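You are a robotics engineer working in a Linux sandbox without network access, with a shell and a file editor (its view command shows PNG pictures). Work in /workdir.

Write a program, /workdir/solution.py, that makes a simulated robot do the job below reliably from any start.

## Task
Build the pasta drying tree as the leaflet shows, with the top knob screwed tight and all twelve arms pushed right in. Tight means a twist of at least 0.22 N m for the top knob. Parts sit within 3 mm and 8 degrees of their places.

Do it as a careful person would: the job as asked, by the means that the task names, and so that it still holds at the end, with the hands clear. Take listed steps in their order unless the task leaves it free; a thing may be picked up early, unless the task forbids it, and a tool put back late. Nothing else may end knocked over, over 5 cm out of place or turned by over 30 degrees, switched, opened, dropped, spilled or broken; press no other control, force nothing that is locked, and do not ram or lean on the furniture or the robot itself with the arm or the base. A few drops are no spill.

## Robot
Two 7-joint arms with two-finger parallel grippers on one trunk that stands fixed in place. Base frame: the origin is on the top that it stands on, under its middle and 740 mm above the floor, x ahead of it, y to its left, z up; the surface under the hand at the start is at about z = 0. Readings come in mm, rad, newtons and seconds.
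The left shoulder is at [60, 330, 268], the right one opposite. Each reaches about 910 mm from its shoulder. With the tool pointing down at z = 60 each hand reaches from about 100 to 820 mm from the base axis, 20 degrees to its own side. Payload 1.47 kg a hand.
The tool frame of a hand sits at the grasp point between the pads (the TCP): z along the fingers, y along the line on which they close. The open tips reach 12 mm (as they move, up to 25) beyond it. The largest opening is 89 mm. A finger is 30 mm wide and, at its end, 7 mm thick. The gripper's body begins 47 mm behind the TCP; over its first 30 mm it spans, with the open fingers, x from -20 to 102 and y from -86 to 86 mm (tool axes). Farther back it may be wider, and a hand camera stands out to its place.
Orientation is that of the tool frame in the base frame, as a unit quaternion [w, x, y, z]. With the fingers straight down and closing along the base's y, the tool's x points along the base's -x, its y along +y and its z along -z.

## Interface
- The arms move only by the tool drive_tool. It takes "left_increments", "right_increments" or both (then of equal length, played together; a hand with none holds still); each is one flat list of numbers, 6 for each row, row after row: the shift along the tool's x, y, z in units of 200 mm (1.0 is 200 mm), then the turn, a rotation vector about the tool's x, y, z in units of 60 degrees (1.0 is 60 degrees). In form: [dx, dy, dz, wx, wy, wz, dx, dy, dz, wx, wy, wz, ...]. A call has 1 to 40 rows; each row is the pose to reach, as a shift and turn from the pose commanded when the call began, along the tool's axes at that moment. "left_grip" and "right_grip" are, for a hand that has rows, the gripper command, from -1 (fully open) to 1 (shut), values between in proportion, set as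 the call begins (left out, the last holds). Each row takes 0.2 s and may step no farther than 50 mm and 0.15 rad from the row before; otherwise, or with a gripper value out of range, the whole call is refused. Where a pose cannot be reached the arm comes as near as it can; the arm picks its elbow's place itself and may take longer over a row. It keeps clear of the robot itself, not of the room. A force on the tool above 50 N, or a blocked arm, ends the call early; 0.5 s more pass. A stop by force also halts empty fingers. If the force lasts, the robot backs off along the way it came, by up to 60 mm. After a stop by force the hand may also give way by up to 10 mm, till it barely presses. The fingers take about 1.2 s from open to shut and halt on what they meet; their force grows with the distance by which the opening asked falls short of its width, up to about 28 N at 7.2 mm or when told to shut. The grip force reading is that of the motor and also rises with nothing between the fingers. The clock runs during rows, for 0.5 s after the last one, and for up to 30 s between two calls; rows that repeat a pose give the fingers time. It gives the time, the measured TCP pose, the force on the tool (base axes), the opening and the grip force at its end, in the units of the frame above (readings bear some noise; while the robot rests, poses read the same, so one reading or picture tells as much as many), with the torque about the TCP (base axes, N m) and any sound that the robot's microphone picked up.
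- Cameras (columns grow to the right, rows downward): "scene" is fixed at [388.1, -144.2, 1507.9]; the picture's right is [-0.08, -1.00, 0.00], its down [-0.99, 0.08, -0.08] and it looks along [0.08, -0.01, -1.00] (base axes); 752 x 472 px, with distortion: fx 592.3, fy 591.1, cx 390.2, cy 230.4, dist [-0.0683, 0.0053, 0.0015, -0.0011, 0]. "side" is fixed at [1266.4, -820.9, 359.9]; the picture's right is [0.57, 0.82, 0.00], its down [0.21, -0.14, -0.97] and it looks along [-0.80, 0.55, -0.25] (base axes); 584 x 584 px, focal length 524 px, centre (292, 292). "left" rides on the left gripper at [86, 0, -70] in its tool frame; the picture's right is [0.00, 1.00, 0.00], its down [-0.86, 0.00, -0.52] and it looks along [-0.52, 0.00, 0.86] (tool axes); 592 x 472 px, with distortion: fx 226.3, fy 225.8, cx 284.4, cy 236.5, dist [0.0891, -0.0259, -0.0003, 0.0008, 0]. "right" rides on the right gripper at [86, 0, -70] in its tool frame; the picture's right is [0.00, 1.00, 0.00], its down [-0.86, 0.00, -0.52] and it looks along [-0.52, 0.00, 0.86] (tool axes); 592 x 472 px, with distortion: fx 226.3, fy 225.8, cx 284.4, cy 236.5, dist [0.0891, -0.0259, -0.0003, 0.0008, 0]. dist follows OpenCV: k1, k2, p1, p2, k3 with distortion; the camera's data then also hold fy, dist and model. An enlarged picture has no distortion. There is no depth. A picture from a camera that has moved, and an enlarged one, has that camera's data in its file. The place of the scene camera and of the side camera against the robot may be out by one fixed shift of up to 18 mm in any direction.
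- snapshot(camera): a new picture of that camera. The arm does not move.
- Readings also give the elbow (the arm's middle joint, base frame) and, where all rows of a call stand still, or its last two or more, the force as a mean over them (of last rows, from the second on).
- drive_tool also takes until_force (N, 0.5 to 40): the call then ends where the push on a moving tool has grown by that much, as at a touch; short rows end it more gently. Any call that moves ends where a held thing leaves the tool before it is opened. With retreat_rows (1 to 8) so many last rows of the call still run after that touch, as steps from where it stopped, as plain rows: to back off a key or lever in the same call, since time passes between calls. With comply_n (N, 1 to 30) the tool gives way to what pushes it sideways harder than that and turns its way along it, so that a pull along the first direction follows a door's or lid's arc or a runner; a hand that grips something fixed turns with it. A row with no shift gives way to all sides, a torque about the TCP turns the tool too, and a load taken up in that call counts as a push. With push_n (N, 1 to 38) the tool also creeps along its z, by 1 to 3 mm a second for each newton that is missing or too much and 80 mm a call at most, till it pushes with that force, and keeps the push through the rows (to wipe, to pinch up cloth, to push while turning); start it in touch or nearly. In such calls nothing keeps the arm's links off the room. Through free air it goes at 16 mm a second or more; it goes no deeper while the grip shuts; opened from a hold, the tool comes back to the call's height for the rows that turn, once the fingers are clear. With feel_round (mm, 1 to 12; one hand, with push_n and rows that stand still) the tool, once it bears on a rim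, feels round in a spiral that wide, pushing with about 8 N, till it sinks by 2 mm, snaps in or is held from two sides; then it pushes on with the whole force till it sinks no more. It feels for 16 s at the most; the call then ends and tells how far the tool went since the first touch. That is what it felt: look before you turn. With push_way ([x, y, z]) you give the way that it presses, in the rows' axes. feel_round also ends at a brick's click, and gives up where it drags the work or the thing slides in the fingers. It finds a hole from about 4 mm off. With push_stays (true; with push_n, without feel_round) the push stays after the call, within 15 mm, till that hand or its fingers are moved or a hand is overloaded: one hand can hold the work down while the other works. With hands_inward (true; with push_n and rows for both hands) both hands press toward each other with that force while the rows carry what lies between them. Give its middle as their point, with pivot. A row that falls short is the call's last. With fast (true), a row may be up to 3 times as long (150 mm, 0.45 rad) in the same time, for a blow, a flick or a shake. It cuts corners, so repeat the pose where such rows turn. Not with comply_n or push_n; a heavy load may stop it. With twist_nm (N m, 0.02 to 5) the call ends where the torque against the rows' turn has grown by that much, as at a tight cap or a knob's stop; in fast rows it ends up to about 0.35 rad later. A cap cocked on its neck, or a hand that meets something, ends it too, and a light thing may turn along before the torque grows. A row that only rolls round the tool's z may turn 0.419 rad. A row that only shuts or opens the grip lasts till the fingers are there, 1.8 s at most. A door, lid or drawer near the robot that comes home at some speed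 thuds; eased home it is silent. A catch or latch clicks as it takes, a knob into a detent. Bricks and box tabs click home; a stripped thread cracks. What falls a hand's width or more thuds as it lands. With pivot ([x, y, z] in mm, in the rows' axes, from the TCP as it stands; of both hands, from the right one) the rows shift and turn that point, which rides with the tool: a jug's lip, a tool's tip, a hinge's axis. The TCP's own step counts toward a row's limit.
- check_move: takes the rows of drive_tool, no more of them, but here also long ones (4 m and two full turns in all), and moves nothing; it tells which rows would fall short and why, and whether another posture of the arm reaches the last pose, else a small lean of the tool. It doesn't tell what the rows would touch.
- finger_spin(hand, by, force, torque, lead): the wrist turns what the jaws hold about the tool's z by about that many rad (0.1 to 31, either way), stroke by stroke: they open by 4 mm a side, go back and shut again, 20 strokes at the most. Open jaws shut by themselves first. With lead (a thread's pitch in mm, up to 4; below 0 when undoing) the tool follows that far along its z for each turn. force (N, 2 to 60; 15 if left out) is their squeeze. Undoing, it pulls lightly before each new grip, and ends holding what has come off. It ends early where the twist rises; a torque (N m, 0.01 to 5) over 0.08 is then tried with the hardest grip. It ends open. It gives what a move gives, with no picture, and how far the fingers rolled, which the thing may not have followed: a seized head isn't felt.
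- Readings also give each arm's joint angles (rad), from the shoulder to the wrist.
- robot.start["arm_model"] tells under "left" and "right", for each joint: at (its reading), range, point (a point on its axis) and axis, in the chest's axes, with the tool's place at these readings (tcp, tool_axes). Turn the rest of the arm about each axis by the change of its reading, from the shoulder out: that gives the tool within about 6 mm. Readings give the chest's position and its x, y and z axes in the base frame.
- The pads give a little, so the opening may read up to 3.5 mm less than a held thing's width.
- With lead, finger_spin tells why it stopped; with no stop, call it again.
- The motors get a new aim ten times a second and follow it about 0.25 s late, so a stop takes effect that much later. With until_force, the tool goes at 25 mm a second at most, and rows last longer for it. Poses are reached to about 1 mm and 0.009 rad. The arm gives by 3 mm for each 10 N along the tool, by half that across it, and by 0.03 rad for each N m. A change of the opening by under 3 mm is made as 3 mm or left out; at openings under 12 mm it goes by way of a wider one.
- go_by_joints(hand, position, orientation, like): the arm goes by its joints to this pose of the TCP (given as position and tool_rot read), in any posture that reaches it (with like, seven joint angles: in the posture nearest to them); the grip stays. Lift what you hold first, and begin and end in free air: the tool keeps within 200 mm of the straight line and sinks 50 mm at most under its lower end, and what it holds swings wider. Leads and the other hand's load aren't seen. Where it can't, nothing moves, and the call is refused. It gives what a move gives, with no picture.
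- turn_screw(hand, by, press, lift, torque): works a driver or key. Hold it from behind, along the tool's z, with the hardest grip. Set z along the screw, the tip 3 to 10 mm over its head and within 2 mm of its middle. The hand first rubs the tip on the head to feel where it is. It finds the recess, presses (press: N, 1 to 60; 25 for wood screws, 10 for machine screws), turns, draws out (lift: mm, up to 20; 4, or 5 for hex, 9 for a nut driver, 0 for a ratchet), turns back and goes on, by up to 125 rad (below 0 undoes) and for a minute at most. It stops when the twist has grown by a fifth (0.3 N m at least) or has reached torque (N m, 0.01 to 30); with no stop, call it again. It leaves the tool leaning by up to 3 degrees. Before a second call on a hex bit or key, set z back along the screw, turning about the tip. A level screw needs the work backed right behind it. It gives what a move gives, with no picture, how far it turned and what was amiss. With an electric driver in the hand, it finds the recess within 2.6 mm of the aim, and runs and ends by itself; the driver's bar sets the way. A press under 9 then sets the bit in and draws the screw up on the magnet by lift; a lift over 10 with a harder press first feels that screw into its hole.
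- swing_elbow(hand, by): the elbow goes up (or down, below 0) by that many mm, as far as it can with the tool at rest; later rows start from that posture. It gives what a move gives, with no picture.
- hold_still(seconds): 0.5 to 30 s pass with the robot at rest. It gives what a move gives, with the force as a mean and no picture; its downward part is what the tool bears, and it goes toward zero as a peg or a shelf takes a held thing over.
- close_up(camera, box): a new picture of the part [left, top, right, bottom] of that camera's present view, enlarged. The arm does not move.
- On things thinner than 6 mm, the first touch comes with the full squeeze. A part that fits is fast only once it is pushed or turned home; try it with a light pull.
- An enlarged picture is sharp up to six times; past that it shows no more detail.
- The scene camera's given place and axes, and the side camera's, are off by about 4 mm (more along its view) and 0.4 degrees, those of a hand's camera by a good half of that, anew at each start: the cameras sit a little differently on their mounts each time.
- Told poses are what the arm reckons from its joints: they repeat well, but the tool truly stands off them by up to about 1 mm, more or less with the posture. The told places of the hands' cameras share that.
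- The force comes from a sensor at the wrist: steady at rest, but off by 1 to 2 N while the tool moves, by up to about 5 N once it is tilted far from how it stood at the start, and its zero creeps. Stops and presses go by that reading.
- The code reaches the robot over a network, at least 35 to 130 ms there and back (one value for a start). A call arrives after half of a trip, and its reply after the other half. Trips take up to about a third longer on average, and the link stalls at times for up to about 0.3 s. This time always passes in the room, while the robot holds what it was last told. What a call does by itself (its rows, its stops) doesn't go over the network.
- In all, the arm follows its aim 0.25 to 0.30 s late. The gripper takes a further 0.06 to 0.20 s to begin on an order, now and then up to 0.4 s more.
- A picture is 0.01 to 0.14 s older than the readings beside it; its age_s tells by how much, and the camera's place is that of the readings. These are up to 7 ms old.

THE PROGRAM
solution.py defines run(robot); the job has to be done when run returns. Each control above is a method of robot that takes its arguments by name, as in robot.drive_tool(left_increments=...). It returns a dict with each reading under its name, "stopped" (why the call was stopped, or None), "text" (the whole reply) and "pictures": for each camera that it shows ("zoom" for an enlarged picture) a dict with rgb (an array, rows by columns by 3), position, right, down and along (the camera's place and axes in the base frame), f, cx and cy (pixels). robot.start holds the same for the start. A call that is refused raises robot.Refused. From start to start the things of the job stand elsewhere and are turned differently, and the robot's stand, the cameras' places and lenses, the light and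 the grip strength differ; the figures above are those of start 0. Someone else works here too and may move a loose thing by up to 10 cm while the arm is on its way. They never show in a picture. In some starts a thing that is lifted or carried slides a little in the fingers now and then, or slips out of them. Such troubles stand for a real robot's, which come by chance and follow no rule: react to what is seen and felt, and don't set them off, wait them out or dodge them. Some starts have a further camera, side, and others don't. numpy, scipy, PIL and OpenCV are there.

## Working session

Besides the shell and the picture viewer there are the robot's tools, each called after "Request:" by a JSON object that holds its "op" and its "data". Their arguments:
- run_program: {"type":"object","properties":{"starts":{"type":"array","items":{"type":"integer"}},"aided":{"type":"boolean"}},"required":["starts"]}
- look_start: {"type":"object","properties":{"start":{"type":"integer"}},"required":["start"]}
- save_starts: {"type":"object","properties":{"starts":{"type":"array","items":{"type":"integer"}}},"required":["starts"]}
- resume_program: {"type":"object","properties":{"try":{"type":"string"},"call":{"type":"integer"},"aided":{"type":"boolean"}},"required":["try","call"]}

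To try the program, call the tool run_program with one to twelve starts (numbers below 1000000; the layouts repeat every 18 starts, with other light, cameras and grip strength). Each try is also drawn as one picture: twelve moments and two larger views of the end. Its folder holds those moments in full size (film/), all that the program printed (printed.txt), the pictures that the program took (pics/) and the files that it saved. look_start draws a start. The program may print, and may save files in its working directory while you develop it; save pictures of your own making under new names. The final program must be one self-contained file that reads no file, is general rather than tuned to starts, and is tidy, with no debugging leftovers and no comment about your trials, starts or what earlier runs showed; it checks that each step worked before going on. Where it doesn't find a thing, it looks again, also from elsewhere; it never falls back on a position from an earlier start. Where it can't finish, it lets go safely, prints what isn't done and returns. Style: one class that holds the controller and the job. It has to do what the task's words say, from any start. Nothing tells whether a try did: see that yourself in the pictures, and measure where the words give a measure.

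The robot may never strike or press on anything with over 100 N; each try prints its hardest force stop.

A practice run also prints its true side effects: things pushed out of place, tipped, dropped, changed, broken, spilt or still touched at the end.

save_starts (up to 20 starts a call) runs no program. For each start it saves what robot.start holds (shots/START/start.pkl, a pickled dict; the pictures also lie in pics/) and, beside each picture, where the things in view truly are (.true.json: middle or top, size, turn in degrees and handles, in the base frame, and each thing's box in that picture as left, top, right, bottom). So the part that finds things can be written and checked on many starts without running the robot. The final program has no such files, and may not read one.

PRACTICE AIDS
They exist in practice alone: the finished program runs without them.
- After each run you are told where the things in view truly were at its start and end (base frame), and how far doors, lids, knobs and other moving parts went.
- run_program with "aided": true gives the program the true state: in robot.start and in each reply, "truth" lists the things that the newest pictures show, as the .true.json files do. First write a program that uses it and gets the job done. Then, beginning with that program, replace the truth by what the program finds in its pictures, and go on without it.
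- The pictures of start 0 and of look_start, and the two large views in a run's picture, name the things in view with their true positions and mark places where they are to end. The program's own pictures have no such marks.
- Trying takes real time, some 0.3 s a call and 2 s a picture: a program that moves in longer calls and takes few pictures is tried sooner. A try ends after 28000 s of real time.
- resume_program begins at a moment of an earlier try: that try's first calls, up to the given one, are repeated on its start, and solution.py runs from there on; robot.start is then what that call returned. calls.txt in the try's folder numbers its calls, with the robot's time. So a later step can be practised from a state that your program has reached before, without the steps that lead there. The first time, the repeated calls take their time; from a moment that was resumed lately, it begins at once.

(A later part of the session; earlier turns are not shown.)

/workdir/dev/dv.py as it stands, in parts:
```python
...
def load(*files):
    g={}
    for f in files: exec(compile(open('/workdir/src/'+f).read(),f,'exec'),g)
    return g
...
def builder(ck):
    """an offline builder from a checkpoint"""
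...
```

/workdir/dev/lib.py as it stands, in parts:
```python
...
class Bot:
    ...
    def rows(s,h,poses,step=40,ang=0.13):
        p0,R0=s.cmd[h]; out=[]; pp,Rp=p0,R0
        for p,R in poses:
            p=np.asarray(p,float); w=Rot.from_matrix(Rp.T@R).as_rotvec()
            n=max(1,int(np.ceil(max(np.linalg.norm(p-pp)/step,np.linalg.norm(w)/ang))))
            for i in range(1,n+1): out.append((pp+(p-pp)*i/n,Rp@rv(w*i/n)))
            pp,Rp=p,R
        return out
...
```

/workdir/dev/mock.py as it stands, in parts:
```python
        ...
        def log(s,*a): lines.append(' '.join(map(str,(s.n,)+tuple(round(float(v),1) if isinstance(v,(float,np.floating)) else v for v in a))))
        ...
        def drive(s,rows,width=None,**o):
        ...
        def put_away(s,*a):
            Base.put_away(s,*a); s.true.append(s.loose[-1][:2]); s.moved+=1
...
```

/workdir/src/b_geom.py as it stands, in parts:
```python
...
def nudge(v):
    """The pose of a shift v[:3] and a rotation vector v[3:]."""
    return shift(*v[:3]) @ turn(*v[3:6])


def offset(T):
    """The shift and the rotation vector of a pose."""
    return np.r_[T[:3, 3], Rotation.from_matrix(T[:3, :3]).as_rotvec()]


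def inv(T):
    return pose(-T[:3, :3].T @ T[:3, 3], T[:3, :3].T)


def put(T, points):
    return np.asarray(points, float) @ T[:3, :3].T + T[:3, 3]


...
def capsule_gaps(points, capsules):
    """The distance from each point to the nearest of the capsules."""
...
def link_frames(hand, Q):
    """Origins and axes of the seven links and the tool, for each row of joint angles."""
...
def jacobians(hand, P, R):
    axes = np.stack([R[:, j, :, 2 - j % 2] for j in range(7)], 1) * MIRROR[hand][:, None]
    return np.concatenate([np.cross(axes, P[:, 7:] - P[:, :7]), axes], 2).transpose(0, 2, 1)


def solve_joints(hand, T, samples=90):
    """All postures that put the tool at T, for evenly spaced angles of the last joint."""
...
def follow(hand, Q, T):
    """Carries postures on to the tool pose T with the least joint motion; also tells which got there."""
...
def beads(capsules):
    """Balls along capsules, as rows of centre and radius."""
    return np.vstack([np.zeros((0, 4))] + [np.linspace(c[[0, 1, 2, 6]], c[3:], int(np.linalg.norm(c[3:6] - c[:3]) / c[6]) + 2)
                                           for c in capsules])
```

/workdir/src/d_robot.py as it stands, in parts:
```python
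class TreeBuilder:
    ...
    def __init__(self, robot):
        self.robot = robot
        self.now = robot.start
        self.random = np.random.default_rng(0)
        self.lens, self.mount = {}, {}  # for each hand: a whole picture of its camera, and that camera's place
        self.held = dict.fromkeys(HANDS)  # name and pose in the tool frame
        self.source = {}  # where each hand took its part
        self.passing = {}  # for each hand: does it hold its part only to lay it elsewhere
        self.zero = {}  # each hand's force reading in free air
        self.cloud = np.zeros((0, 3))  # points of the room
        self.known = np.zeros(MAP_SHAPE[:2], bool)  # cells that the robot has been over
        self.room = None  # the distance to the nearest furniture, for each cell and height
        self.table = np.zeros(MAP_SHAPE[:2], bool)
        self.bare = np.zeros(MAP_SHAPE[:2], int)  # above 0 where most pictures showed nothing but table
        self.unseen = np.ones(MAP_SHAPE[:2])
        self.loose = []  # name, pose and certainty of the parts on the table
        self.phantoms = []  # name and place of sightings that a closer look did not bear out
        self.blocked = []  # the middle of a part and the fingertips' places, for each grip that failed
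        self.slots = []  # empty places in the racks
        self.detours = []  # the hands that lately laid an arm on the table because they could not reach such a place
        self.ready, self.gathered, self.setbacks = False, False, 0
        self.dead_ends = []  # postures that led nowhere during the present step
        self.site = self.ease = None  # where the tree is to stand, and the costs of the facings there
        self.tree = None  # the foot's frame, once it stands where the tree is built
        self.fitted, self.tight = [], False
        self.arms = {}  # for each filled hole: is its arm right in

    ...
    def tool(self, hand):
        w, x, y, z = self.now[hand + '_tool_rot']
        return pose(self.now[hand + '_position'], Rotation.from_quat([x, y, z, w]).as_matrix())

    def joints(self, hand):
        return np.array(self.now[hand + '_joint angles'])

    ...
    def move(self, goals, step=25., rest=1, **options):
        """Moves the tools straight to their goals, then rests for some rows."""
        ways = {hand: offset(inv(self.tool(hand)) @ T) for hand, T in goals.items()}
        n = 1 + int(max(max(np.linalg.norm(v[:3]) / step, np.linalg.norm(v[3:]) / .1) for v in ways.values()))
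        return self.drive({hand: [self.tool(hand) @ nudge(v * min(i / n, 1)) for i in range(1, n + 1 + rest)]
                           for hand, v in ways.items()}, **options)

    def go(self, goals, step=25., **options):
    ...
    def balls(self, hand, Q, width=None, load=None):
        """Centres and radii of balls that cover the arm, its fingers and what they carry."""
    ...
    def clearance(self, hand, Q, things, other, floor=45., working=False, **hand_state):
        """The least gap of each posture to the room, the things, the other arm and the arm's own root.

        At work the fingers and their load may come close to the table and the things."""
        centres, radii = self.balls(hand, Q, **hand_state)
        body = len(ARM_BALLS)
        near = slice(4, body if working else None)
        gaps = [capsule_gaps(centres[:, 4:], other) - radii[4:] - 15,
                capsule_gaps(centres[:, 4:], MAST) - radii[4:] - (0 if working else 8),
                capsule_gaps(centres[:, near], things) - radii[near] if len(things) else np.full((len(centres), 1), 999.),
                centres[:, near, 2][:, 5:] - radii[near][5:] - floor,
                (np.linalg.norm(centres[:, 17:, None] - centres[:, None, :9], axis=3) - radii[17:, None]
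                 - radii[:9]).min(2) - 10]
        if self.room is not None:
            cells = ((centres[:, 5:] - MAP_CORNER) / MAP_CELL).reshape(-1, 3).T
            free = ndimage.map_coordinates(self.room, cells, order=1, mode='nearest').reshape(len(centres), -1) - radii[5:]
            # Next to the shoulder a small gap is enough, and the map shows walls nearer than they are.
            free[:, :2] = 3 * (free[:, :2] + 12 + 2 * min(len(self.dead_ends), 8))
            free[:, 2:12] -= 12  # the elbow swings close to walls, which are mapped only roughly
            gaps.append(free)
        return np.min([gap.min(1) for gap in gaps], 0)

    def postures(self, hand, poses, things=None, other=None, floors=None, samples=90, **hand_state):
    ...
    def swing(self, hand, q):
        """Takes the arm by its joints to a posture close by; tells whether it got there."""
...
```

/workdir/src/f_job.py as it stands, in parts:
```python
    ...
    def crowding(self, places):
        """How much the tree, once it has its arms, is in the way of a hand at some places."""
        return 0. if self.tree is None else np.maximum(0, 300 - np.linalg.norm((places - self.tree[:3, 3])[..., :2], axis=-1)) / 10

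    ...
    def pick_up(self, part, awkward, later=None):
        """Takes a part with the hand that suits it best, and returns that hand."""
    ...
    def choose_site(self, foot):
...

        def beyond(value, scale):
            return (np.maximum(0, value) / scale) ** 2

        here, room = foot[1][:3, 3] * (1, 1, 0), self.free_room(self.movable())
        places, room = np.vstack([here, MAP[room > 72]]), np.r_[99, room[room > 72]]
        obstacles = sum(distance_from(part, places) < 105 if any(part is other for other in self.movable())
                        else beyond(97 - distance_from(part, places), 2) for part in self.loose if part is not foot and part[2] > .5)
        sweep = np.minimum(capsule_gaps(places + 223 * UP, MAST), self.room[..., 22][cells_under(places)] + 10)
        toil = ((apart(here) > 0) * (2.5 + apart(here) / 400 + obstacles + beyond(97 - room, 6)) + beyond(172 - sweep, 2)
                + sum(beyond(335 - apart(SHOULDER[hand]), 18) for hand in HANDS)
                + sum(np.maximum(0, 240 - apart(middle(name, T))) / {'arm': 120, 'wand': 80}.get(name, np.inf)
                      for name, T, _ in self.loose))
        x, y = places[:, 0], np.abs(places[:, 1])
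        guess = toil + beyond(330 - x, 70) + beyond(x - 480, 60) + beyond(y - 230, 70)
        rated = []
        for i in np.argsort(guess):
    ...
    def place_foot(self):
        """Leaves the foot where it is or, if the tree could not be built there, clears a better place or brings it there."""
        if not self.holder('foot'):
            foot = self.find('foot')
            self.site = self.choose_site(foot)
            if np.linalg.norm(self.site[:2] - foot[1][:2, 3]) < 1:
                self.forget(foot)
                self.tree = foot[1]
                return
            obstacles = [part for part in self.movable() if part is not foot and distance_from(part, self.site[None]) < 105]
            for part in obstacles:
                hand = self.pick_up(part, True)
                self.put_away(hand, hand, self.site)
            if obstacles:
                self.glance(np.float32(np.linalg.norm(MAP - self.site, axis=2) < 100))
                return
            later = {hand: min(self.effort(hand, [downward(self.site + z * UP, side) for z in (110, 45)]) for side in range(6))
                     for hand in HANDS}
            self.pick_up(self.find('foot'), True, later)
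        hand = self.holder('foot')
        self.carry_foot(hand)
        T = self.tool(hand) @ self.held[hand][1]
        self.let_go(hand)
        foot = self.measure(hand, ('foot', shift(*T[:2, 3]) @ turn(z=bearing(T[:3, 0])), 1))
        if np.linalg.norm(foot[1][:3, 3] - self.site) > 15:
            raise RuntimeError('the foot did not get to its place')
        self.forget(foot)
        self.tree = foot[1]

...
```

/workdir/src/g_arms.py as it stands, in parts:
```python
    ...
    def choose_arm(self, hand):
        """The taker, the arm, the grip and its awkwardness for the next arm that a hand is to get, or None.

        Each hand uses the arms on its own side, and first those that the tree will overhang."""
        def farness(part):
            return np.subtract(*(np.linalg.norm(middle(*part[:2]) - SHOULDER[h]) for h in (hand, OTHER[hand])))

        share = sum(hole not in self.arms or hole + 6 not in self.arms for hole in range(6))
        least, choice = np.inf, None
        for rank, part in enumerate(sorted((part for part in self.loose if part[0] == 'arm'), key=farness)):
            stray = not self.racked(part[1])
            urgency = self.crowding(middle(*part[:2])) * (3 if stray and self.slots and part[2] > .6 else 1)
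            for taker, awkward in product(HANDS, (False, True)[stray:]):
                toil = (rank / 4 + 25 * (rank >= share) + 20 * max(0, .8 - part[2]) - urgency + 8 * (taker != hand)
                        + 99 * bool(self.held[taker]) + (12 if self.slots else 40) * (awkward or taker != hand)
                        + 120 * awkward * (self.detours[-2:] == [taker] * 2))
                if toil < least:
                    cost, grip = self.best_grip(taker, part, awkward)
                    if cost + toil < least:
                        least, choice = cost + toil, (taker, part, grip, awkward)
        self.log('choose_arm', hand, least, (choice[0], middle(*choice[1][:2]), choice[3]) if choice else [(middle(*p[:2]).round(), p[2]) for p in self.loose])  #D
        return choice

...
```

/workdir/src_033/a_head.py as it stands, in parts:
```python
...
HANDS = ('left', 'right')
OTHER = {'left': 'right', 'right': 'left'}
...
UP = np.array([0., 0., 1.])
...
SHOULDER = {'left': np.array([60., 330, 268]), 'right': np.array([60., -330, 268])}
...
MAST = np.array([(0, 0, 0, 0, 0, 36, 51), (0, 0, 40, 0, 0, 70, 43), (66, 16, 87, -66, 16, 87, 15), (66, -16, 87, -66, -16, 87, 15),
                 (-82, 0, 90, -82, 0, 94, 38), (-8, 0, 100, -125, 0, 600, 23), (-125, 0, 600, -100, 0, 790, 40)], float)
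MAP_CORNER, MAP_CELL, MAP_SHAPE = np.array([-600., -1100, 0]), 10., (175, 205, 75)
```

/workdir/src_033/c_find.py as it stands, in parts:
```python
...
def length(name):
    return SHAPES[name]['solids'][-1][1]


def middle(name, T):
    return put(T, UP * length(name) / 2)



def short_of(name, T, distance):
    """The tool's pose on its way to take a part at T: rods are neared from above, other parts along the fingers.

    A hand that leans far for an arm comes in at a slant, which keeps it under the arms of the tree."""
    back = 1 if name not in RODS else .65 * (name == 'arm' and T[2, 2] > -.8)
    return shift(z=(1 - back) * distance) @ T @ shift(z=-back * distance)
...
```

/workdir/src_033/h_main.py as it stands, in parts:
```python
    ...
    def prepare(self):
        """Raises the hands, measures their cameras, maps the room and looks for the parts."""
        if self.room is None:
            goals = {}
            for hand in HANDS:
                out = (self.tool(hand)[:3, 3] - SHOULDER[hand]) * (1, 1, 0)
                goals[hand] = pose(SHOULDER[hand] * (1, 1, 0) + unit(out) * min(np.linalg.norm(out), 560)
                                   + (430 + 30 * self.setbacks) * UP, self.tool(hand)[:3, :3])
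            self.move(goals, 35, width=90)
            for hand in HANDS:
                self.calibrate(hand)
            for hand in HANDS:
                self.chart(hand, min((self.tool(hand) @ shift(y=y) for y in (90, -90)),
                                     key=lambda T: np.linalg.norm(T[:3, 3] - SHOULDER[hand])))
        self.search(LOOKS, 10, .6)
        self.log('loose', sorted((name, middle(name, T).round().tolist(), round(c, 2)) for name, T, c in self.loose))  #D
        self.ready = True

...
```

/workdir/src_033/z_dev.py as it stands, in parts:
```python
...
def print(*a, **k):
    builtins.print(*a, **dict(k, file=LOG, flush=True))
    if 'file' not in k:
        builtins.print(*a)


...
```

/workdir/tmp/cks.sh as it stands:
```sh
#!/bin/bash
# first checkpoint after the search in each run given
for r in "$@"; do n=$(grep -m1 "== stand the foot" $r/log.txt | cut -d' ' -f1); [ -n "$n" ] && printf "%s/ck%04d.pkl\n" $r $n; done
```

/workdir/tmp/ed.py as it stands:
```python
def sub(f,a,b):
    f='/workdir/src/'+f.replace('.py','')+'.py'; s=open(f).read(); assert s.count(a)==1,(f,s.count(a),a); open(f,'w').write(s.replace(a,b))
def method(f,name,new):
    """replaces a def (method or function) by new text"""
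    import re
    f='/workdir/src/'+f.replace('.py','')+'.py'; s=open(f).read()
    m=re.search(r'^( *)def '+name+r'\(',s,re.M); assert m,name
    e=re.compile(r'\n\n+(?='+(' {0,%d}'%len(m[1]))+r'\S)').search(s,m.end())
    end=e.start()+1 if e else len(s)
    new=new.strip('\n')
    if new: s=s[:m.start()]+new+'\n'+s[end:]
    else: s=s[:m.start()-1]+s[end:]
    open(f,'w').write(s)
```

View /workdir/tmp/room3.png

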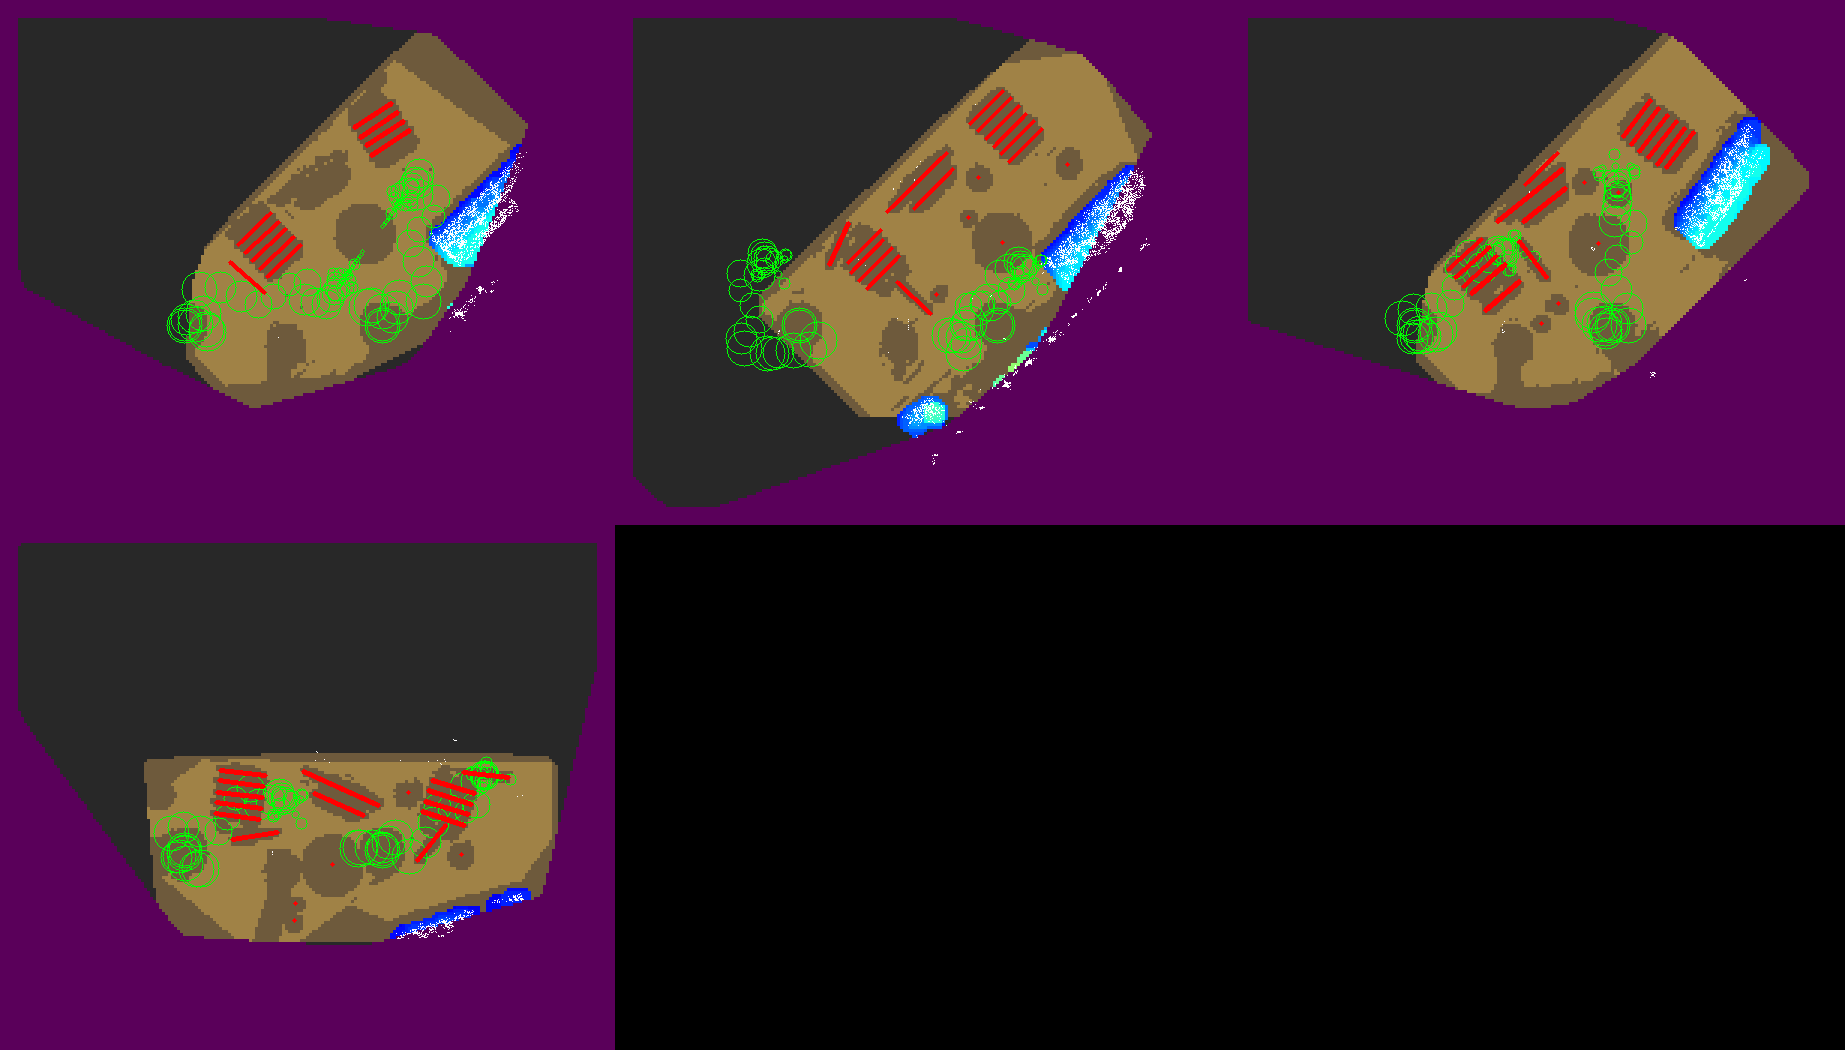

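```bash
cd /workdir; ls runs/032_start95 | head -5; ls runs/032_start95/pic0* 2>/dev/null| wc -l; cat > tmp/t62.py <<'E'
import sys; sys.path.insert(0,'/workdir/dev')
from dv import *
b,G=builder('/workdir/runs/033_start111/ck0343.pkl')
nm=len(G.beads(G.MAST))
def recover(p):
    h=p['hand']; B=p['blockers']; k=len(B)-21-(0)
    # find own arm's balls
    sh=G.SHOULDER[h]; i=[j for j in range(len(B)) if np.allclose(B[j,:3],sh,atol=1) and B[j,3]==62][0]-3
    C=B[i:i+21,:3]
    Q=G.solve_joints(h,p['tool'],720)
    if not len(Q): return None
    b.held={'left':None,'right':None}
    c=b.balls(h,Q)[0][:,:21]; e=np.abs(c-C).max((1,2)); j=np.argmin(e)
    return (Q[j],C[9]) if e[j]<25 else None
for r in sys.argv[1:]:
    last={}
    for f in sorted(glob.glob(f'/workdir/runs/{r}/pic[0-9]*.pkl')):
        p=pickle.load(open(f,'rb'))
        if p['by']!='inspect_pair': continue
        h=p['hand']; s=recover(p)
        if s is None: continue
        if h in last and p['n']-last[h][0]<=4:
            n,(q,e),T=last[h]; Q=q[None]; v=G.offset(G.inv(T)@p['tool'])
            for a in np.linspace(0,1,5)[1:]: Q,_=G.follow(h,Q,T@G.nudge(v*a))
            pe=G.link_frames(h,Q)[0][0,3]
            P,R=G.link_frames(h,q); sv=np.linalg.svd(G.jacobians(h,P,R)[0]*np.array([1,1,1,200,200,200.])[:,None])[1][-1]
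            err=np.linalg.norm(pe-s[1])
            if err>25 or np.linalg.norm(e-s[1])>70: print(r,n,h,q,s[0],'real',np.linalg.norm(e-s[1]).round(),'pred',np.linalg.norm(pe-e).round(),'err',err.round(),'sv',sv.round())
        last[h]=(p['n'],s,p['tool'])
E
python3 tmp/t62.py 032_start{91,93,95,97,99,102,104,106,107} 033_start{109,113} 2>&1 | cut -c1-200 | head -70
```

```text
calls.txt
ck0000.pkl
ck0051.pkl
ck0061.pkl
ck0086.pkl
75
032_start93 523 left [ 0.51  0.07  0.81  2.03 -0.61  0.75  1.13] [ 0.6  -0.19  0.79  2.23 -0.37  0.71  1.07] real 76.0 pred 79.0 err 4.0 sv 66.0
032_start93 524 right [-0.82  0.24  0.74  1.72  0.09  1.71 -2.63] [-0.7   0.54  0.69  1.33 -0.06  1.83 -2.57] real 88.0 pred 90.0 err 1.0 sv 79.0
032_start93 657 left [ 2.05  0.2  -1.24  1.98  0.78  0.86 -1.26] [ 1.97 -0.27 -1.14  2.2   0.22  0.71 -1.  ] real 135.0 pred 141.0 err 6.0 sv 48.0
032_start95 469 right [-0.69  0.04  0.78  1.92  0.3   1.6  -2.49] [-0.63  0.32  0.74  1.63  0.12  1.67 -2.43] real 84.0 pred 85.0 err 1.0 sv 80.0
032_start95 949 left [ 1.18 -0.58 -0.12  2.52 -0.09  0.67  0.04] [ 1.14 -0.9  -0.08  2.71 -0.09  0.81  0.04] real 96.0 pred 96.0 err 2.0 sv 93.0
032_start97 372 left [ 0.13  0.12  1.05  2.06 -0.4   0.53  0.47] [ 0.25 -0.3   0.91  2.34  0.25  0.49  0.06] real 123.0 pred 127.0 err 5.0 sv 48.0
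032_start97 373 right [-0.97  0.13  0.62  1.82  0.22  1.65 -2.54] [-0.97  0.4   0.64  1.51  0.08  1.73 -2.5 ] real 80.0 pred 78.0 err 5.0 sv 86.0
032_start97 493 left [-1.27 -0.28  2.11  1.89  0.8   0.82 -1.14] [-1.11  0.1   1.97  2.14  0.4   0.67 -0.99] real 110.0 pred 110.0 err 0.0 sv 67.0
032_start97 706 left [ 0.65  0.    0.48  2.01 -0.08  0.6   0.15] [ 0.9  -0.25  0.24  2.26  0.02  0.61  0.09] real 75.0 pred 81.0 err 17.0 sv 64.0
032_start97 707 right [-0.56  0.06  0.14  1.74  0.3   1.77 -2.52] [-0.53  0.29  0.03  1.43  0.26  1.87 -2.59] real 71.0 pred 71.0 err 4.0 sv 97.0
032_start97 815 left [-1.2  -0.2   2.05  1.84  0.65  0.86 -0.99] [-1.19  0.22  2.1   2.09  0.18  0.75 -0.75] real 119.0 pred 124.0 err 6.0 sv 55.0
032_start97 959 left [ 1.51  0.14 -0.63  1.82  0.54  0.86 -0.97] [ 1.47 -0.09 -0.63  2.04  0.41  0.82 -0.97] real 71.0 pred 71.0 err 0.0 sv 74.0
032_start99 477 left [ 0.82 -0.12  0.23  2.27  0.23  0.48 -0.34] [ 0.86 -0.37  0.16  2.5   0.34  0.52 -0.46] real 74.0 pred 74.0 err 1.0 sv 58.0
032_start99 478 right [ 0.46 -0.26 -0.79  2.15  0.24  1.5  -2.26] [ 0.5   0.04 -1.05  1.92  0.35  1.62 -2.53] real 79.0 pred 77.0 err 1.0 sv 77.0
032_start99 802 left [ 1.11 -0.16  0.06  2.17 -0.19  0.62  0.35] [ 1.17 -0.42  0.04  2.41 -0.18  0.65  0.38] real 77.0 pred 77.0 err 4.0 sv 72.0
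032_start104 384 left [-0.73 -0.08  1.91  2.1  -0.19  0.54  0.49] [-0.84  0.37  2.17  2.3  -0.84  0.73  1.01] real 124.0 pred 127.0 err 4.0 sv 35.0
032_start104 385 right [-0.61  0.14  0.33  1.79  0.23  1.68 -2.6 ] [-0.65  0.38  0.34  1.47  0.15  1.76 -2.6 ] real 72.0 pred 72.0 err 2.0 sv 94.0
032_start104 501 left [-0.66 -0.2   1.85  2.05 -0.12  0.59  0.61] [-0.67  0.31  2.09  2.23 -0.85  0.81  1.19] real 134.0 pred 75.0 err 158.0 sv 43.0
032_start104 502 right [-1.03  0.27  0.88  1.72  0.09  1.69 -2.55] [-0.87  0.56  0.8   1.35 -0.09  1.82 -2.49] real 86.0 pred 87.0 err 2.0 sv 73.0
032_start104 668 left [ 0.07  0.17  1.23  2.01 -0.69  0.71  1.02] [ 0.22 -0.32  1.06  2.28 -0.04  0.58  0.64] real 143.0 pred 147.0 err 5.0 sv 47.0
032_start104 669 right [-1.    0.27  0.85  1.71  0.09  1.7  -2.56] [-0.86  0.55  0.79  1.36 -0.08  1.81 -2.5 ] real 84.0 pred 84.0 err 1.0 sv 74.0
032_start104 907 left [ 0.74  0.02  0.51  1.95 -0.39  0.76  0.77] [ 0.78 -0.22  0.53  2.18 -0.27  0.74  0.77] real 72.0 pred 72.0 err 0.0 sv 75.0
032_start104 908 right [-0.61  0.2   0.42  1.58  0.18  1.84 -2.6 ] [-0.58  0.48  0.4   1.19  0.08  1.96 -2.6 ] real 85.0 pred 85.0 err 0.0 sv 85.0
032_start104 1065 left [ 0.81 -0.02  0.41  2.01 -0.33  0.69  0.64] [ 0.96 -0.26  0.31  2.24 -0.25  0.69  0.64] real 71.0 pred 74.0 err 8.0 sv 73.0
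032_start104 1066 right [ 2.07 -0.2  -2.25  1.64  0.14  1.8  -2.51] [ 2.23 -0.52 -2.33  1.27 -0.04  1.92 -2.44] real 93.0 pred 94.0 err 1.0 sv 70.0
032_start104 1437 left [ 0.9  -0.03  0.32  2.02 -0.32  0.68  0.62] [ 0.84 -0.27  0.42  2.25 -0.19  0.68  0.57] real 71.0 pred 68.0 err 7.0 sv 74.0
032_start104 1438 right [ 2.05 -0.19 -2.25  1.65  0.15  1.8  -2.5 ] [ 2.21 -0.51 -2.31  1.29 -0.04  1.91 -2.43] real 91.0 pred 92.0 err 1.0 sv 70.0
032_start104 1470 left [ 0.73 -0.03  0.49  2.02 -0.31  0.69  0.62] [ 0.84 -0.29  0.43  2.26 -0.19  0.68  0.6 ] real 76.0 pred 79.0 err 6.0 sv 71.0
032_start104 1471 right [ 2.01 -0.19 -2.2   1.66  0.14  1.79 -2.5 ] [ 2.17 -0.51 -2.26  1.31 -0.05  1.9  -2.43] real 90.0 pred 91.0 err 1.0 sv 68.0
032_start104 1503 left [ 0.71 -0.03  0.52  2.01 -0.31  0.7   0.64] [ 0.84 -0.29  0.44  2.25 -0.19  0.69  0.62] real 77.0 pred 81.0 err 8.0 sv 71.0
032_start104 1504 right [ 2.   -0.2  -2.18  1.66  0.14  1.8  -2.5 ] [ 2.17 -0.53 -2.23  1.3  -0.07  1.91 -2.42] real 93.0 pred 93.0 err 1.0 sv 67.0
032_start104 1514 right [ 2.22 -0.16 -2.43  1.66  0.18  1.81 -2.55] [ 2.34 -0.45 -2.48  1.3   0.03  1.9  -2.51] real 86.0 pred 89.0 err 3.0 sv 79.0
032_start106 365 left [-0.26  0.19  1.16  2.    0.27  0.7  -0.95] [-0.46 -0.17  1.11  2.13  0.76  0.91 -1.4 ] real 93.0 pred 97.0 err 5.0 sv 50.0
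032_start106 496 left [-0.29  0.21  1.19  1.99  0.26  0.71 -0.96] [-0.55 -0.2   1.19  2.12  0.79  0.93 -1.42] real 107.0 pred 107.0 err 0.0 sv 50.0
032_start106 647 left [-1.13 -0.16  1.94  2.    0.73  0.81 -1.19] [-1.22  0.29  2.04  2.23  0.17  0.68 -0.91] real 131.0 pred 132.0 err 1.0 sv 47.0
032_start106 822 left [-1.44 -0.06  2.25  1.91  0.54  0.88 -1.07] [-1.63  0.19  2.4   2.1   0.35  0.86 -1.04] real 74.0 pred 84.0 err 13.0 sv 60.0
033_start109 498 left [ 0.19  0.12 -0.57  1.82  0.38  1.64 -2.53] [ 0.08  0.38 -0.65  1.52  0.47  1.79 -2.68] real 73.0 pred 71.0 err 5.0 sv 83.0
033_start109 499 right [ 1.12  0.01 -0.08  2.14  0.02  0.47 -0.02] [ 1.12 -0.24 -0.07  2.4  -0.02  0.46 -0.  ] real 75.0 pred 74.0 err 1.0 sv 57.0
033_start109 750 right [-1.38 -0.27  2.14  1.88  0.8   0.87 -1.24] [-1.23  0.07  1.99  2.11  0.48  0.76 -1.13] real 98.0 pred 97.0 err 2.0 sv 67.0
033_start109 1001 left [-0.3   0.11 -0.05  1.68  0.34  1.76 -2.46] [-0.37  0.35 -0.07  1.36  0.32  1.87 -2.53] real 70.0 pred 70.0 err 1.0 sv 92.0
033_start109 1002 right [ 0.7  -0.04  0.35  2.06  0.    0.6   0.03] [ 0.68 -0.31  0.36  2.3   0.17  0.62 -0.09] real 80.0 pred 79.0 err 5.0 sv 66.0
033_start113 387 right [-1.65 -0.28  1.12  2.07  0.63  1.61 -2.43] [-1.74  0.1   1.23  1.92  0.31  1.52 -2.29] real 110.0 pred 112.0 err 2.0 sv 61.0
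033_start113 741 left [ 0.77 -0.06  0.17  2.07  0.25  0.64 -0.45] [ 0.83 -0.31  0.06  2.3   0.3   0.66 -0.51] real 71.0 pred 72.0 err 5.0 sv 71.0
```

```bash
cd /workdir; cat > tmp/e72.py <<'E'
import sys; sys.path.insert(0,'/workdir/tmp')
from ed import *
sub('f_job',"capsule_gaps(places + 223 * UP, MAST)","capsule_gaps(places + 223 * UP, MAST[5:])")
sub('f_job',"""                hand = self.pick_up(part, True)
                self.put_away(hand, hand, self.site)
""","""                hand = self.pick_up(part, True, {hand: farness(hand, part) / 30 for hand in HANDS})
                self.put_away(hand, hand, self.site)
""")
sub('g_arms',"""        def farness(part):
            return np.subtract(*(np.linalg.norm(middle(*part[:2]) - SHOULDER[h]) for h in (hand, OTHER[hand])))

""","")
sub('g_arms',"key=farness)","key=partial(farness, hand))")
sub('g_arms',"""        Each hand uses the arms on its own side, and first those that the tree will overhang.\"\"\"""",
"""        Each hand uses the arms on its own side: first the strays, and those that the tree will overhang.\"\"\"""")
sub('g_arms',"""            urgency = self.crowding(middle(*part[:2])) * (3 if stray and self.slots and part[2] > .6 else 1)
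""","""            urgency = self.crowding(middle(*part[:2]))
            if stray and self.slots and part[2] > .6:
                urgency = 3 * urgency + 24 * (bool(self.arms) and rank < share and not self.detours)
""")
sub('c_find',"""    return put(T, UP * length(name) / 2)



""",'''    return put(T, UP * length(name) / 2)


def farness(hand, part):
    """How much farther a loose part is from one shoulder than from the other."""
    return np.subtract(*(np.linalg.norm(middle(*part[:2]) - SHOULDER[h]) for h in (hand, OTHER[hand])))


''')
sub('d_robot',"""        if self.room is not None:
            cells = ((centres[:, 5:] - MAP_CORNER) / MAP_CELL).reshape(-1, 3).T
            free = ndimage.map_coordinates(self.room, cells, order=1, mode='nearest').reshape(len(centres), -1) - radii[5:]
            # Next to the shoulder a small gap is enough, and the map shows walls nearer than they are.
            free[:, :2] = 3 * (free[:, :2] + 12 + 2 * min(len(self.dead_ends), 8))
            free[:, 2:12] -= 12  # the elbow swings close to walls, which are mapped only roughly
            gaps.append(free)
        return np.min([gap.min(1) for gap in gaps], 0)
""",'''        return np.min([gap.min(1) for gap in gaps + [self.room_gaps(centres, radii)]], 0)

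    def room_gaps(self, centres, radii):
        """The gaps between the room and the moving balls of an arm, less the margins that they need."""
        cells = ((centres[:, 5:] - MAP_CORNER) / MAP_CELL).reshape(-1, 3).T
        free = ndimage.map_coordinates(self.room, cells, order=1, mode='nearest').reshape(len(centres), -1) - radii[5:]
        # Next to the shoulder a small gap is enough, and the map shows walls nearer than they are.
        free[:, :2] = 3 * (free[:, :2] + 12 + 2 * min(len(self.dead_ends), 8))
        free[:, 2:12] -= 12
        return free

    def steer_elbow(self, hand, poses):
        """The elbow finds its own way along some tool poses. If that leads into a wall, it is first swung a little."""
        def least(Q):
            gaps = []
            for T in poses:
                Q = follow(hand, Q, T)[0]
                gaps.append(self.room_gaps(*self.balls(hand, Q))[:, 2:12].min(1))
            return np.min(gaps, 0)

        q = self.joints(hand)
        bound = min(-8, self.room_gaps(*self.balls(hand, q))[0, 2:12].min() - 5)
        if least(q[None])[0] > bound:
            return
        Q = solve_joints(hand, self.tool(hand), 720)
        Q = np.vstack([q, Q[np.abs(Q - q).max(1) < .5]])
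        gaps = np.minimum(least(Q), self.room_gaps(*self.balls(hand, Q))[:, 2:12].min(1))
        best = np.argmax(np.minimum(gaps, 30) - 40 * np.abs(Q - q).max(1))
        self.log('steer', hand, gaps[0], gaps[best], q, Q[best])  #D
        if gaps[best] < bound - 10 or not self.swing(hand, Q[best]):
            self.dead_ends.append((hand, q))
            raise RuntimeError(f'the {hand} elbow has no room')
''')
sub('d_robot',"""        return self.drive({hand: [self.tool(hand) @ nudge(v * min(i / n, 1)) for i in range(1, n + 1 + rest)]
                           for hand, v in ways.items()}, **options)
""","""        rows = {hand: [self.tool(hand) @ nudge(v * min(i / n, 1)) for i in range(1, n + 1 + rest)] for hand, v in ways.items()}
        for hand in (hand for hand in goals if np.linalg.norm(ways[hand][:3]) > 20):
            self.steer_elbow(hand, rows[hand])
        return self.drive(rows, **options)
""")
sub('d_robot',"self.room = None  # the distance","self.room = np.full(MAP_SHAPE, 999.)  # the distance")
sub('h_main',"if self.room is None:","if not self.known.any():")
E
python3 tmp/e72.py; grep -n "room is\|self.room" src/*.py | cut -c1-150
export OMP_NUM_THREADS=1 OPENBLAS_NUM_THREADS=1; tmp/cks.sh runs/033_start{110,111} runs/032_start{92,95,106,107} | QUICK=1 xargs -P2 -n1 timeout 270 python3 dev/mock.py; grep -h steer tmp/mock{110,111,92,95,106,107}.txt
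```

```text
src/d_robot.py:17:        self.room = np.full(MAP_SHAPE, 999.)  # the distance to the nearest furniture, for each cell and height
src/d_robot.py:174:        return np.min([gap.min(1) for gap in gaps + [self.room_gaps(centres, radii)]], 0)
src/d_robot.py:179:        free = ndimage.map_coordinates(self.room, cells, order=1, mode='nearest').reshape(len(centres), -1) - radii[5:]
src/d_robot.py:191:                gaps.append(self.room_gaps(*self.balls(hand, Q))[:, 2:12].min(1))
src/d_robot.py:195:        bound = min(-8, self.room_gaps(*self.balls(hand, q))[0, 2:12].min() - 5)
src/d_robot.py:200:        gaps = np.minimum(least(Q), self.room_gaps(*self.balls(hand, Q))[:, 2:12].min(1))
src/e_see.py:50:        self.room = MAP_CELL * ndimage.distance_transform_edt(heights[..., None] <= np.arange(MAP_SHAPE[2]) * MAP_CELL)
src/f_job.py:206:        sweep = np.minimum(capsule_gaps(places + 223 * UP, MAST[5:]), self.room[..., 22][cells_under(places)] + 10)
111 layout 3 site [ 380. -230.] calls 575 moved 4 turns 4 noroute 0 cpu 18 | The tree is built.
92 layout 2 site [170. -30.] calls 762 moved 10 turns 6 noroute 0 cpu 25 | The tree is built.
110 layout 2 site [170. -20.] calls 830 moved 25 turns 5 noroute 1 cpu 54 | Could not push in 4 arms: the left hand did not get an arm; Could not push in 4 arms: the left hand did not get an arm; Could not push in 4 arms: the left hand did not get an arm; Traceback (most recent call last):
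  File "/workdir/dev/mock.py", line 91, in play
    try: b.build()
         ~~~~~~~^^
  File "all", line 2172, in build
  File "/workdir/dev/mock.py", line 18, in checkpoint
    if s.setbacks==3 and __import__('os').environ.get('QUICK'): raise KeyboardInterrupt
                                                                ^^^^^^^^^^^^^^^^^^^^^^^
KeyboardInterrupt

106 layout 16 site [ 390. -270.] calls 605 moved 5 turns 4 noroute 0 cpu 18 | The tree is built.
95 layout 5 site [ 420. -240.] calls 667 moved 7 turns 4 noroute 0 cpu 39 | The tree is built.
107 layout 17 site [ 380. -240.] calls 636 moved 6 turns 4 noroute 2 cpu 42 | The tree is built.
241 steer right -54.5 36.5 [-1.68 -0.19  1.33  1.98  0.5   1.64 -2.55] [-1.72 -0.22  1.35  1.98  0.52  1.65 -2.57]
250 steer right -47.2 41.1 [-1.6  -0.25  1.27  2.07  0.34  1.27 -2.56] [-1.66 -0.29  1.3   2.07  0.39  1.29 -2.6 ]
269 steer right -56.7 38.0 [-1.68 -0.33  1.18  2.06  0.67  1.63 -2.45] [-1.74 -0.38  1.21  2.06  0.71  1.66 -2.48]
271 steer right -54.6 38.9 [-2.41 -0.15  1.84  1.9   0.5   1.6  -2.44] [-2.33 -0.22  1.72  1.89  0.56  1.64 -2.49]
279 steer right -12.0 29.6 [-1.68 -0.4   1.19  2.13  0.5   1.3  -2.46] [-1.76 -0.49  1.23  2.12  0.57  1.35 -2.53]
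586 steer right -57.8 45.2 [-1.69 -0.33  1.21  1.96  0.41  1.42 -2.45] [-1.74 -0.37  1.24  1.96  0.45  1.44 -2.48]
664 steer right -57.8 45.1 [ 1.45  0.33 -1.93  1.96  0.41  1.42 -2.45] [ 1.4   0.37 -1.9   1.96  0.45  1.44 -2.48]
450 steer right -34.2 31.7 [-1.77 -0.48  1.13  2.02  0.51  1.48 -2.63] [-1.79 -0.5   1.14  2.02  0.53  1.49 -2.65]
```

```bash
cd /workdir; cat > tmp/e73.py <<'E'
import sys; sys.path.insert(0,'/workdir/tmp')
from ed import *
method('d_robot','steer_elbow','''
    def steer_elbow(self, hand, poses):
        """The elbow finds its own way along some tool poses. If that may lead into a wall, it is first swung a little."""
        def gaps(Q):
            return self.room_gaps(*self.balls(hand, Q))[:, 2:12].min(1)

        q = self.joints(hand)
        if gaps(q)[0] > 200:
            return
        Q = solve_joints(hand, self.tool(hand), 720)
        way = [np.vstack([q, Q[np.abs(Q - q).max(1) < .5]])]
        for T in poses:
            way.append(follow(hand, way[-1], T)[0])
        apart = np.abs(way[0][:, None] - way[0]).max(2)
        least = np.where(apart < .07, np.min([gaps(Q) for Q in way], 0), np.inf).min(1)
        bound, best = min(-8, gaps(q)[0] - 20), np.argmax(np.minimum(least, 20) - 40 * apart[0])
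        if least[0] < bound:
            self.log('steer', hand, least[0], least[best], q, way[0][best])  #D
            if least[best] < bound - 10 or not self.swing(hand, way[0][best]):
                self.dead_ends.append((hand, q))
                raise RuntimeError(f'the {hand} elbow has no room')
''')
E
python3 tmp/e73.py; grep -n "site\|Could\|==\|ease\|put_away\|choose_arm\|takes arm" tmp/mock110.txt | cut -c1-170 | head -90
```

```text
1:43 == look for the parts
3:43 == stand the foot
4:43 site [170. -20.   0.] 17.9 9.2 92.2
5:43 site [150. -50.   0.] 32.7 26.2 84.9
6:43   takes arm True {'left': np.float64(-4.898371959626731), 'right': np.float64(4.898371959626731)} [('left', np.float64(-1.6)), ('right', np.float64(6.1))]
8:54 put_away left left arm [-50. 130.   6.]
12:76 == stand the foot
13:76 site [170. -20.   0.] 16.4 7.2 92.2
14:76 site [150. -50.   0.] 31.0 24.4 84.9
17:94 == bring far parts nearer
18:94   takes arm True None [('left', inf), ('right', np.float64(1.9))]
19:94   takes arm True None [('left', inf), ('right', np.float64(1.9))]
21:103 put_away right right arm [ 190. -740.    6.]
23:108 == fit the post
32:127 == fit the wand
41:150 == fit the cherry
49:172 == fit the spacer
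54:186 put_away left right spacer [230. 300.  10.]
61:218 == fit the walnut
69:238 == fit the knob
78:260 == screw the knob tight
79:262 == push in 12 arms
80:262 ease [30.   7.4  3.4 10.2 30.  10.8  4.1  3.3  2.7  9.3 30. ]
87:273 choose_arm left -8.2 ('left', array([243., 144.,  22.]), False)
89:286 choose_arm right 3.3 ('right', array([ 270., -566.,   22.]), False)
105:327 == push in 10 arms
112:341 choose_arm left -17.8 ('left', array([-50., 130.,   6.]), True)
114:356 put_away left left arm [250. 320.   6.]
117:368 choose_arm left -9.1 ('left', array([280., 139.,  22.]), False)
119:376 choose_arm right 1.7 ('right', array([ 201., -544.,   22.]), False)
135:414 == push in 8 arms
142:428 choose_arm left -5.6 ('left', array([316., 135.,  22.]), False)
144:437 choose_arm right 1.7 ('right', array([ 235., -555.,   22.]), False)
160:475 == push in 6 arms
167:489 choose_arm left -6.1 ('left', array([208., 148.,  22.]), False)
169:500 choose_arm right 4.9 ('right', array([ 166., -533.,   22.]), False)
185:541 == push in 4 arms
192:553 choose_arm left 11.6 ('left', array([173.87, 153.19,  22.  ]), True)
194:563 put_away left left arm [ 230. -350.    6.]
196:573 choose_arm left 24.0 ('right', array([ 230., -350.,    6.]), True)
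198:585 put_away right left arm [ 240. -360.    6.]
200:590 choose_arm left 16.2 ('left', array([250., 320.,   6.]), True)
202:601 put_away left left arm [250. 290.   6.]
204:608 choose_arm left 13.3 ('left', array([250., 290.,   6.]), True)
206:615 put_away left left arm [250. 290.   6.]
208:621 choose_arm left 21.6 ('right', array([ 240., -360.,    6.]), True)
210:628 put_away right left arm [ 240. -370.    6.]
212:633 choose_arm left 13.6 ('left', array([250., 290.,   6.]), True)
214:640 put_away left left arm [250. 280.   6.]
216:646 choose_arm left 13.6 ('left', array([250., 280.,   6.]), True)
218:654 put_away left left arm [250. 300.   6.]
220:Could not push in 4 arms: the left hand did not get an arm
221:660 == push in 4 arms
223:660 choose_arm left 21.5 ('right', array([ 240., -370.,    6.]), True)
225:667 put_away right left arm [ 260. -340.    6.]
227:672 choose_arm left 13.5 ('left', array([250., 300.,   6.]), True)
229:679 put_away left left arm [250. 310.   6.]
231:686 choose_arm left 13.0 ('left', array([250., 310.,   6.]), True)
233:693 put_away left left arm [250. 280.   6.]
235:698 choose_arm left 21.1 ('right', array([ 260., -340.,    6.]), True)
237:705 put_away right left arm [ 240. -410.    6.]
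239:710 choose_arm left 12.9 ('left', array([250., 280.,   6.]), True)
241:717 put_away left left arm [250. 300.   6.]
243:722 choose_arm left 13.1 ('left', array([250., 300.,   6.]), True)
245:729 put_away left left arm [250. 290.   6.]
247:734 choose_arm left 21.2 ('right', array([ 240., -410.,    6.]), True)
249:741 put_away right left arm [ 250. -340.    6.]
251:Could not push in 4 arms: the left hand did not get an arm
252:746 == push in 4 arms
253:746 ease [30.   7.7  3.6 10.  30.  11.3  4.8  4.   2.8  9.3 30. ]
255:746 choose_arm left 13.0 ('left', array([250., 290.,   6.]), True)
257:753 put_away left left arm [250. 280.   6.]
259:758 choose_arm left 13.0 ('left', array([250., 280.,   6.]), True)
261:765 put_away left left arm [240. 300.   6.]
263:770 choose_arm left 21.3 ('right', array([ 250., -340.,    6.]), True)
265:777 put_away right left arm [ 250. -360.    6.]
267:782 choose_arm left 13.3 ('left', array([240., 300.,   6.]), True)
269:789 put_away left left arm [250. 290.   6.]
271:794 choose_arm left 13.0 ('left', array([250., 290.,   6.]), True)
273:801 put_away left left arm [250. 290.   6.]
275:806 choose_arm left 21.2 ('right', array([ 250., -360.,    6.]), True)
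277:813 put_away right left arm [ 250. -370.    6.]
279:818 choose_arm left 13.0 ('left', array([250., 290.,   6.]), True)
281:825 put_away left left arm [250. 290.   6.]
283:Could not push in 4 arms: the left hand did not get an arm
284:830 == push in 4 arms
```

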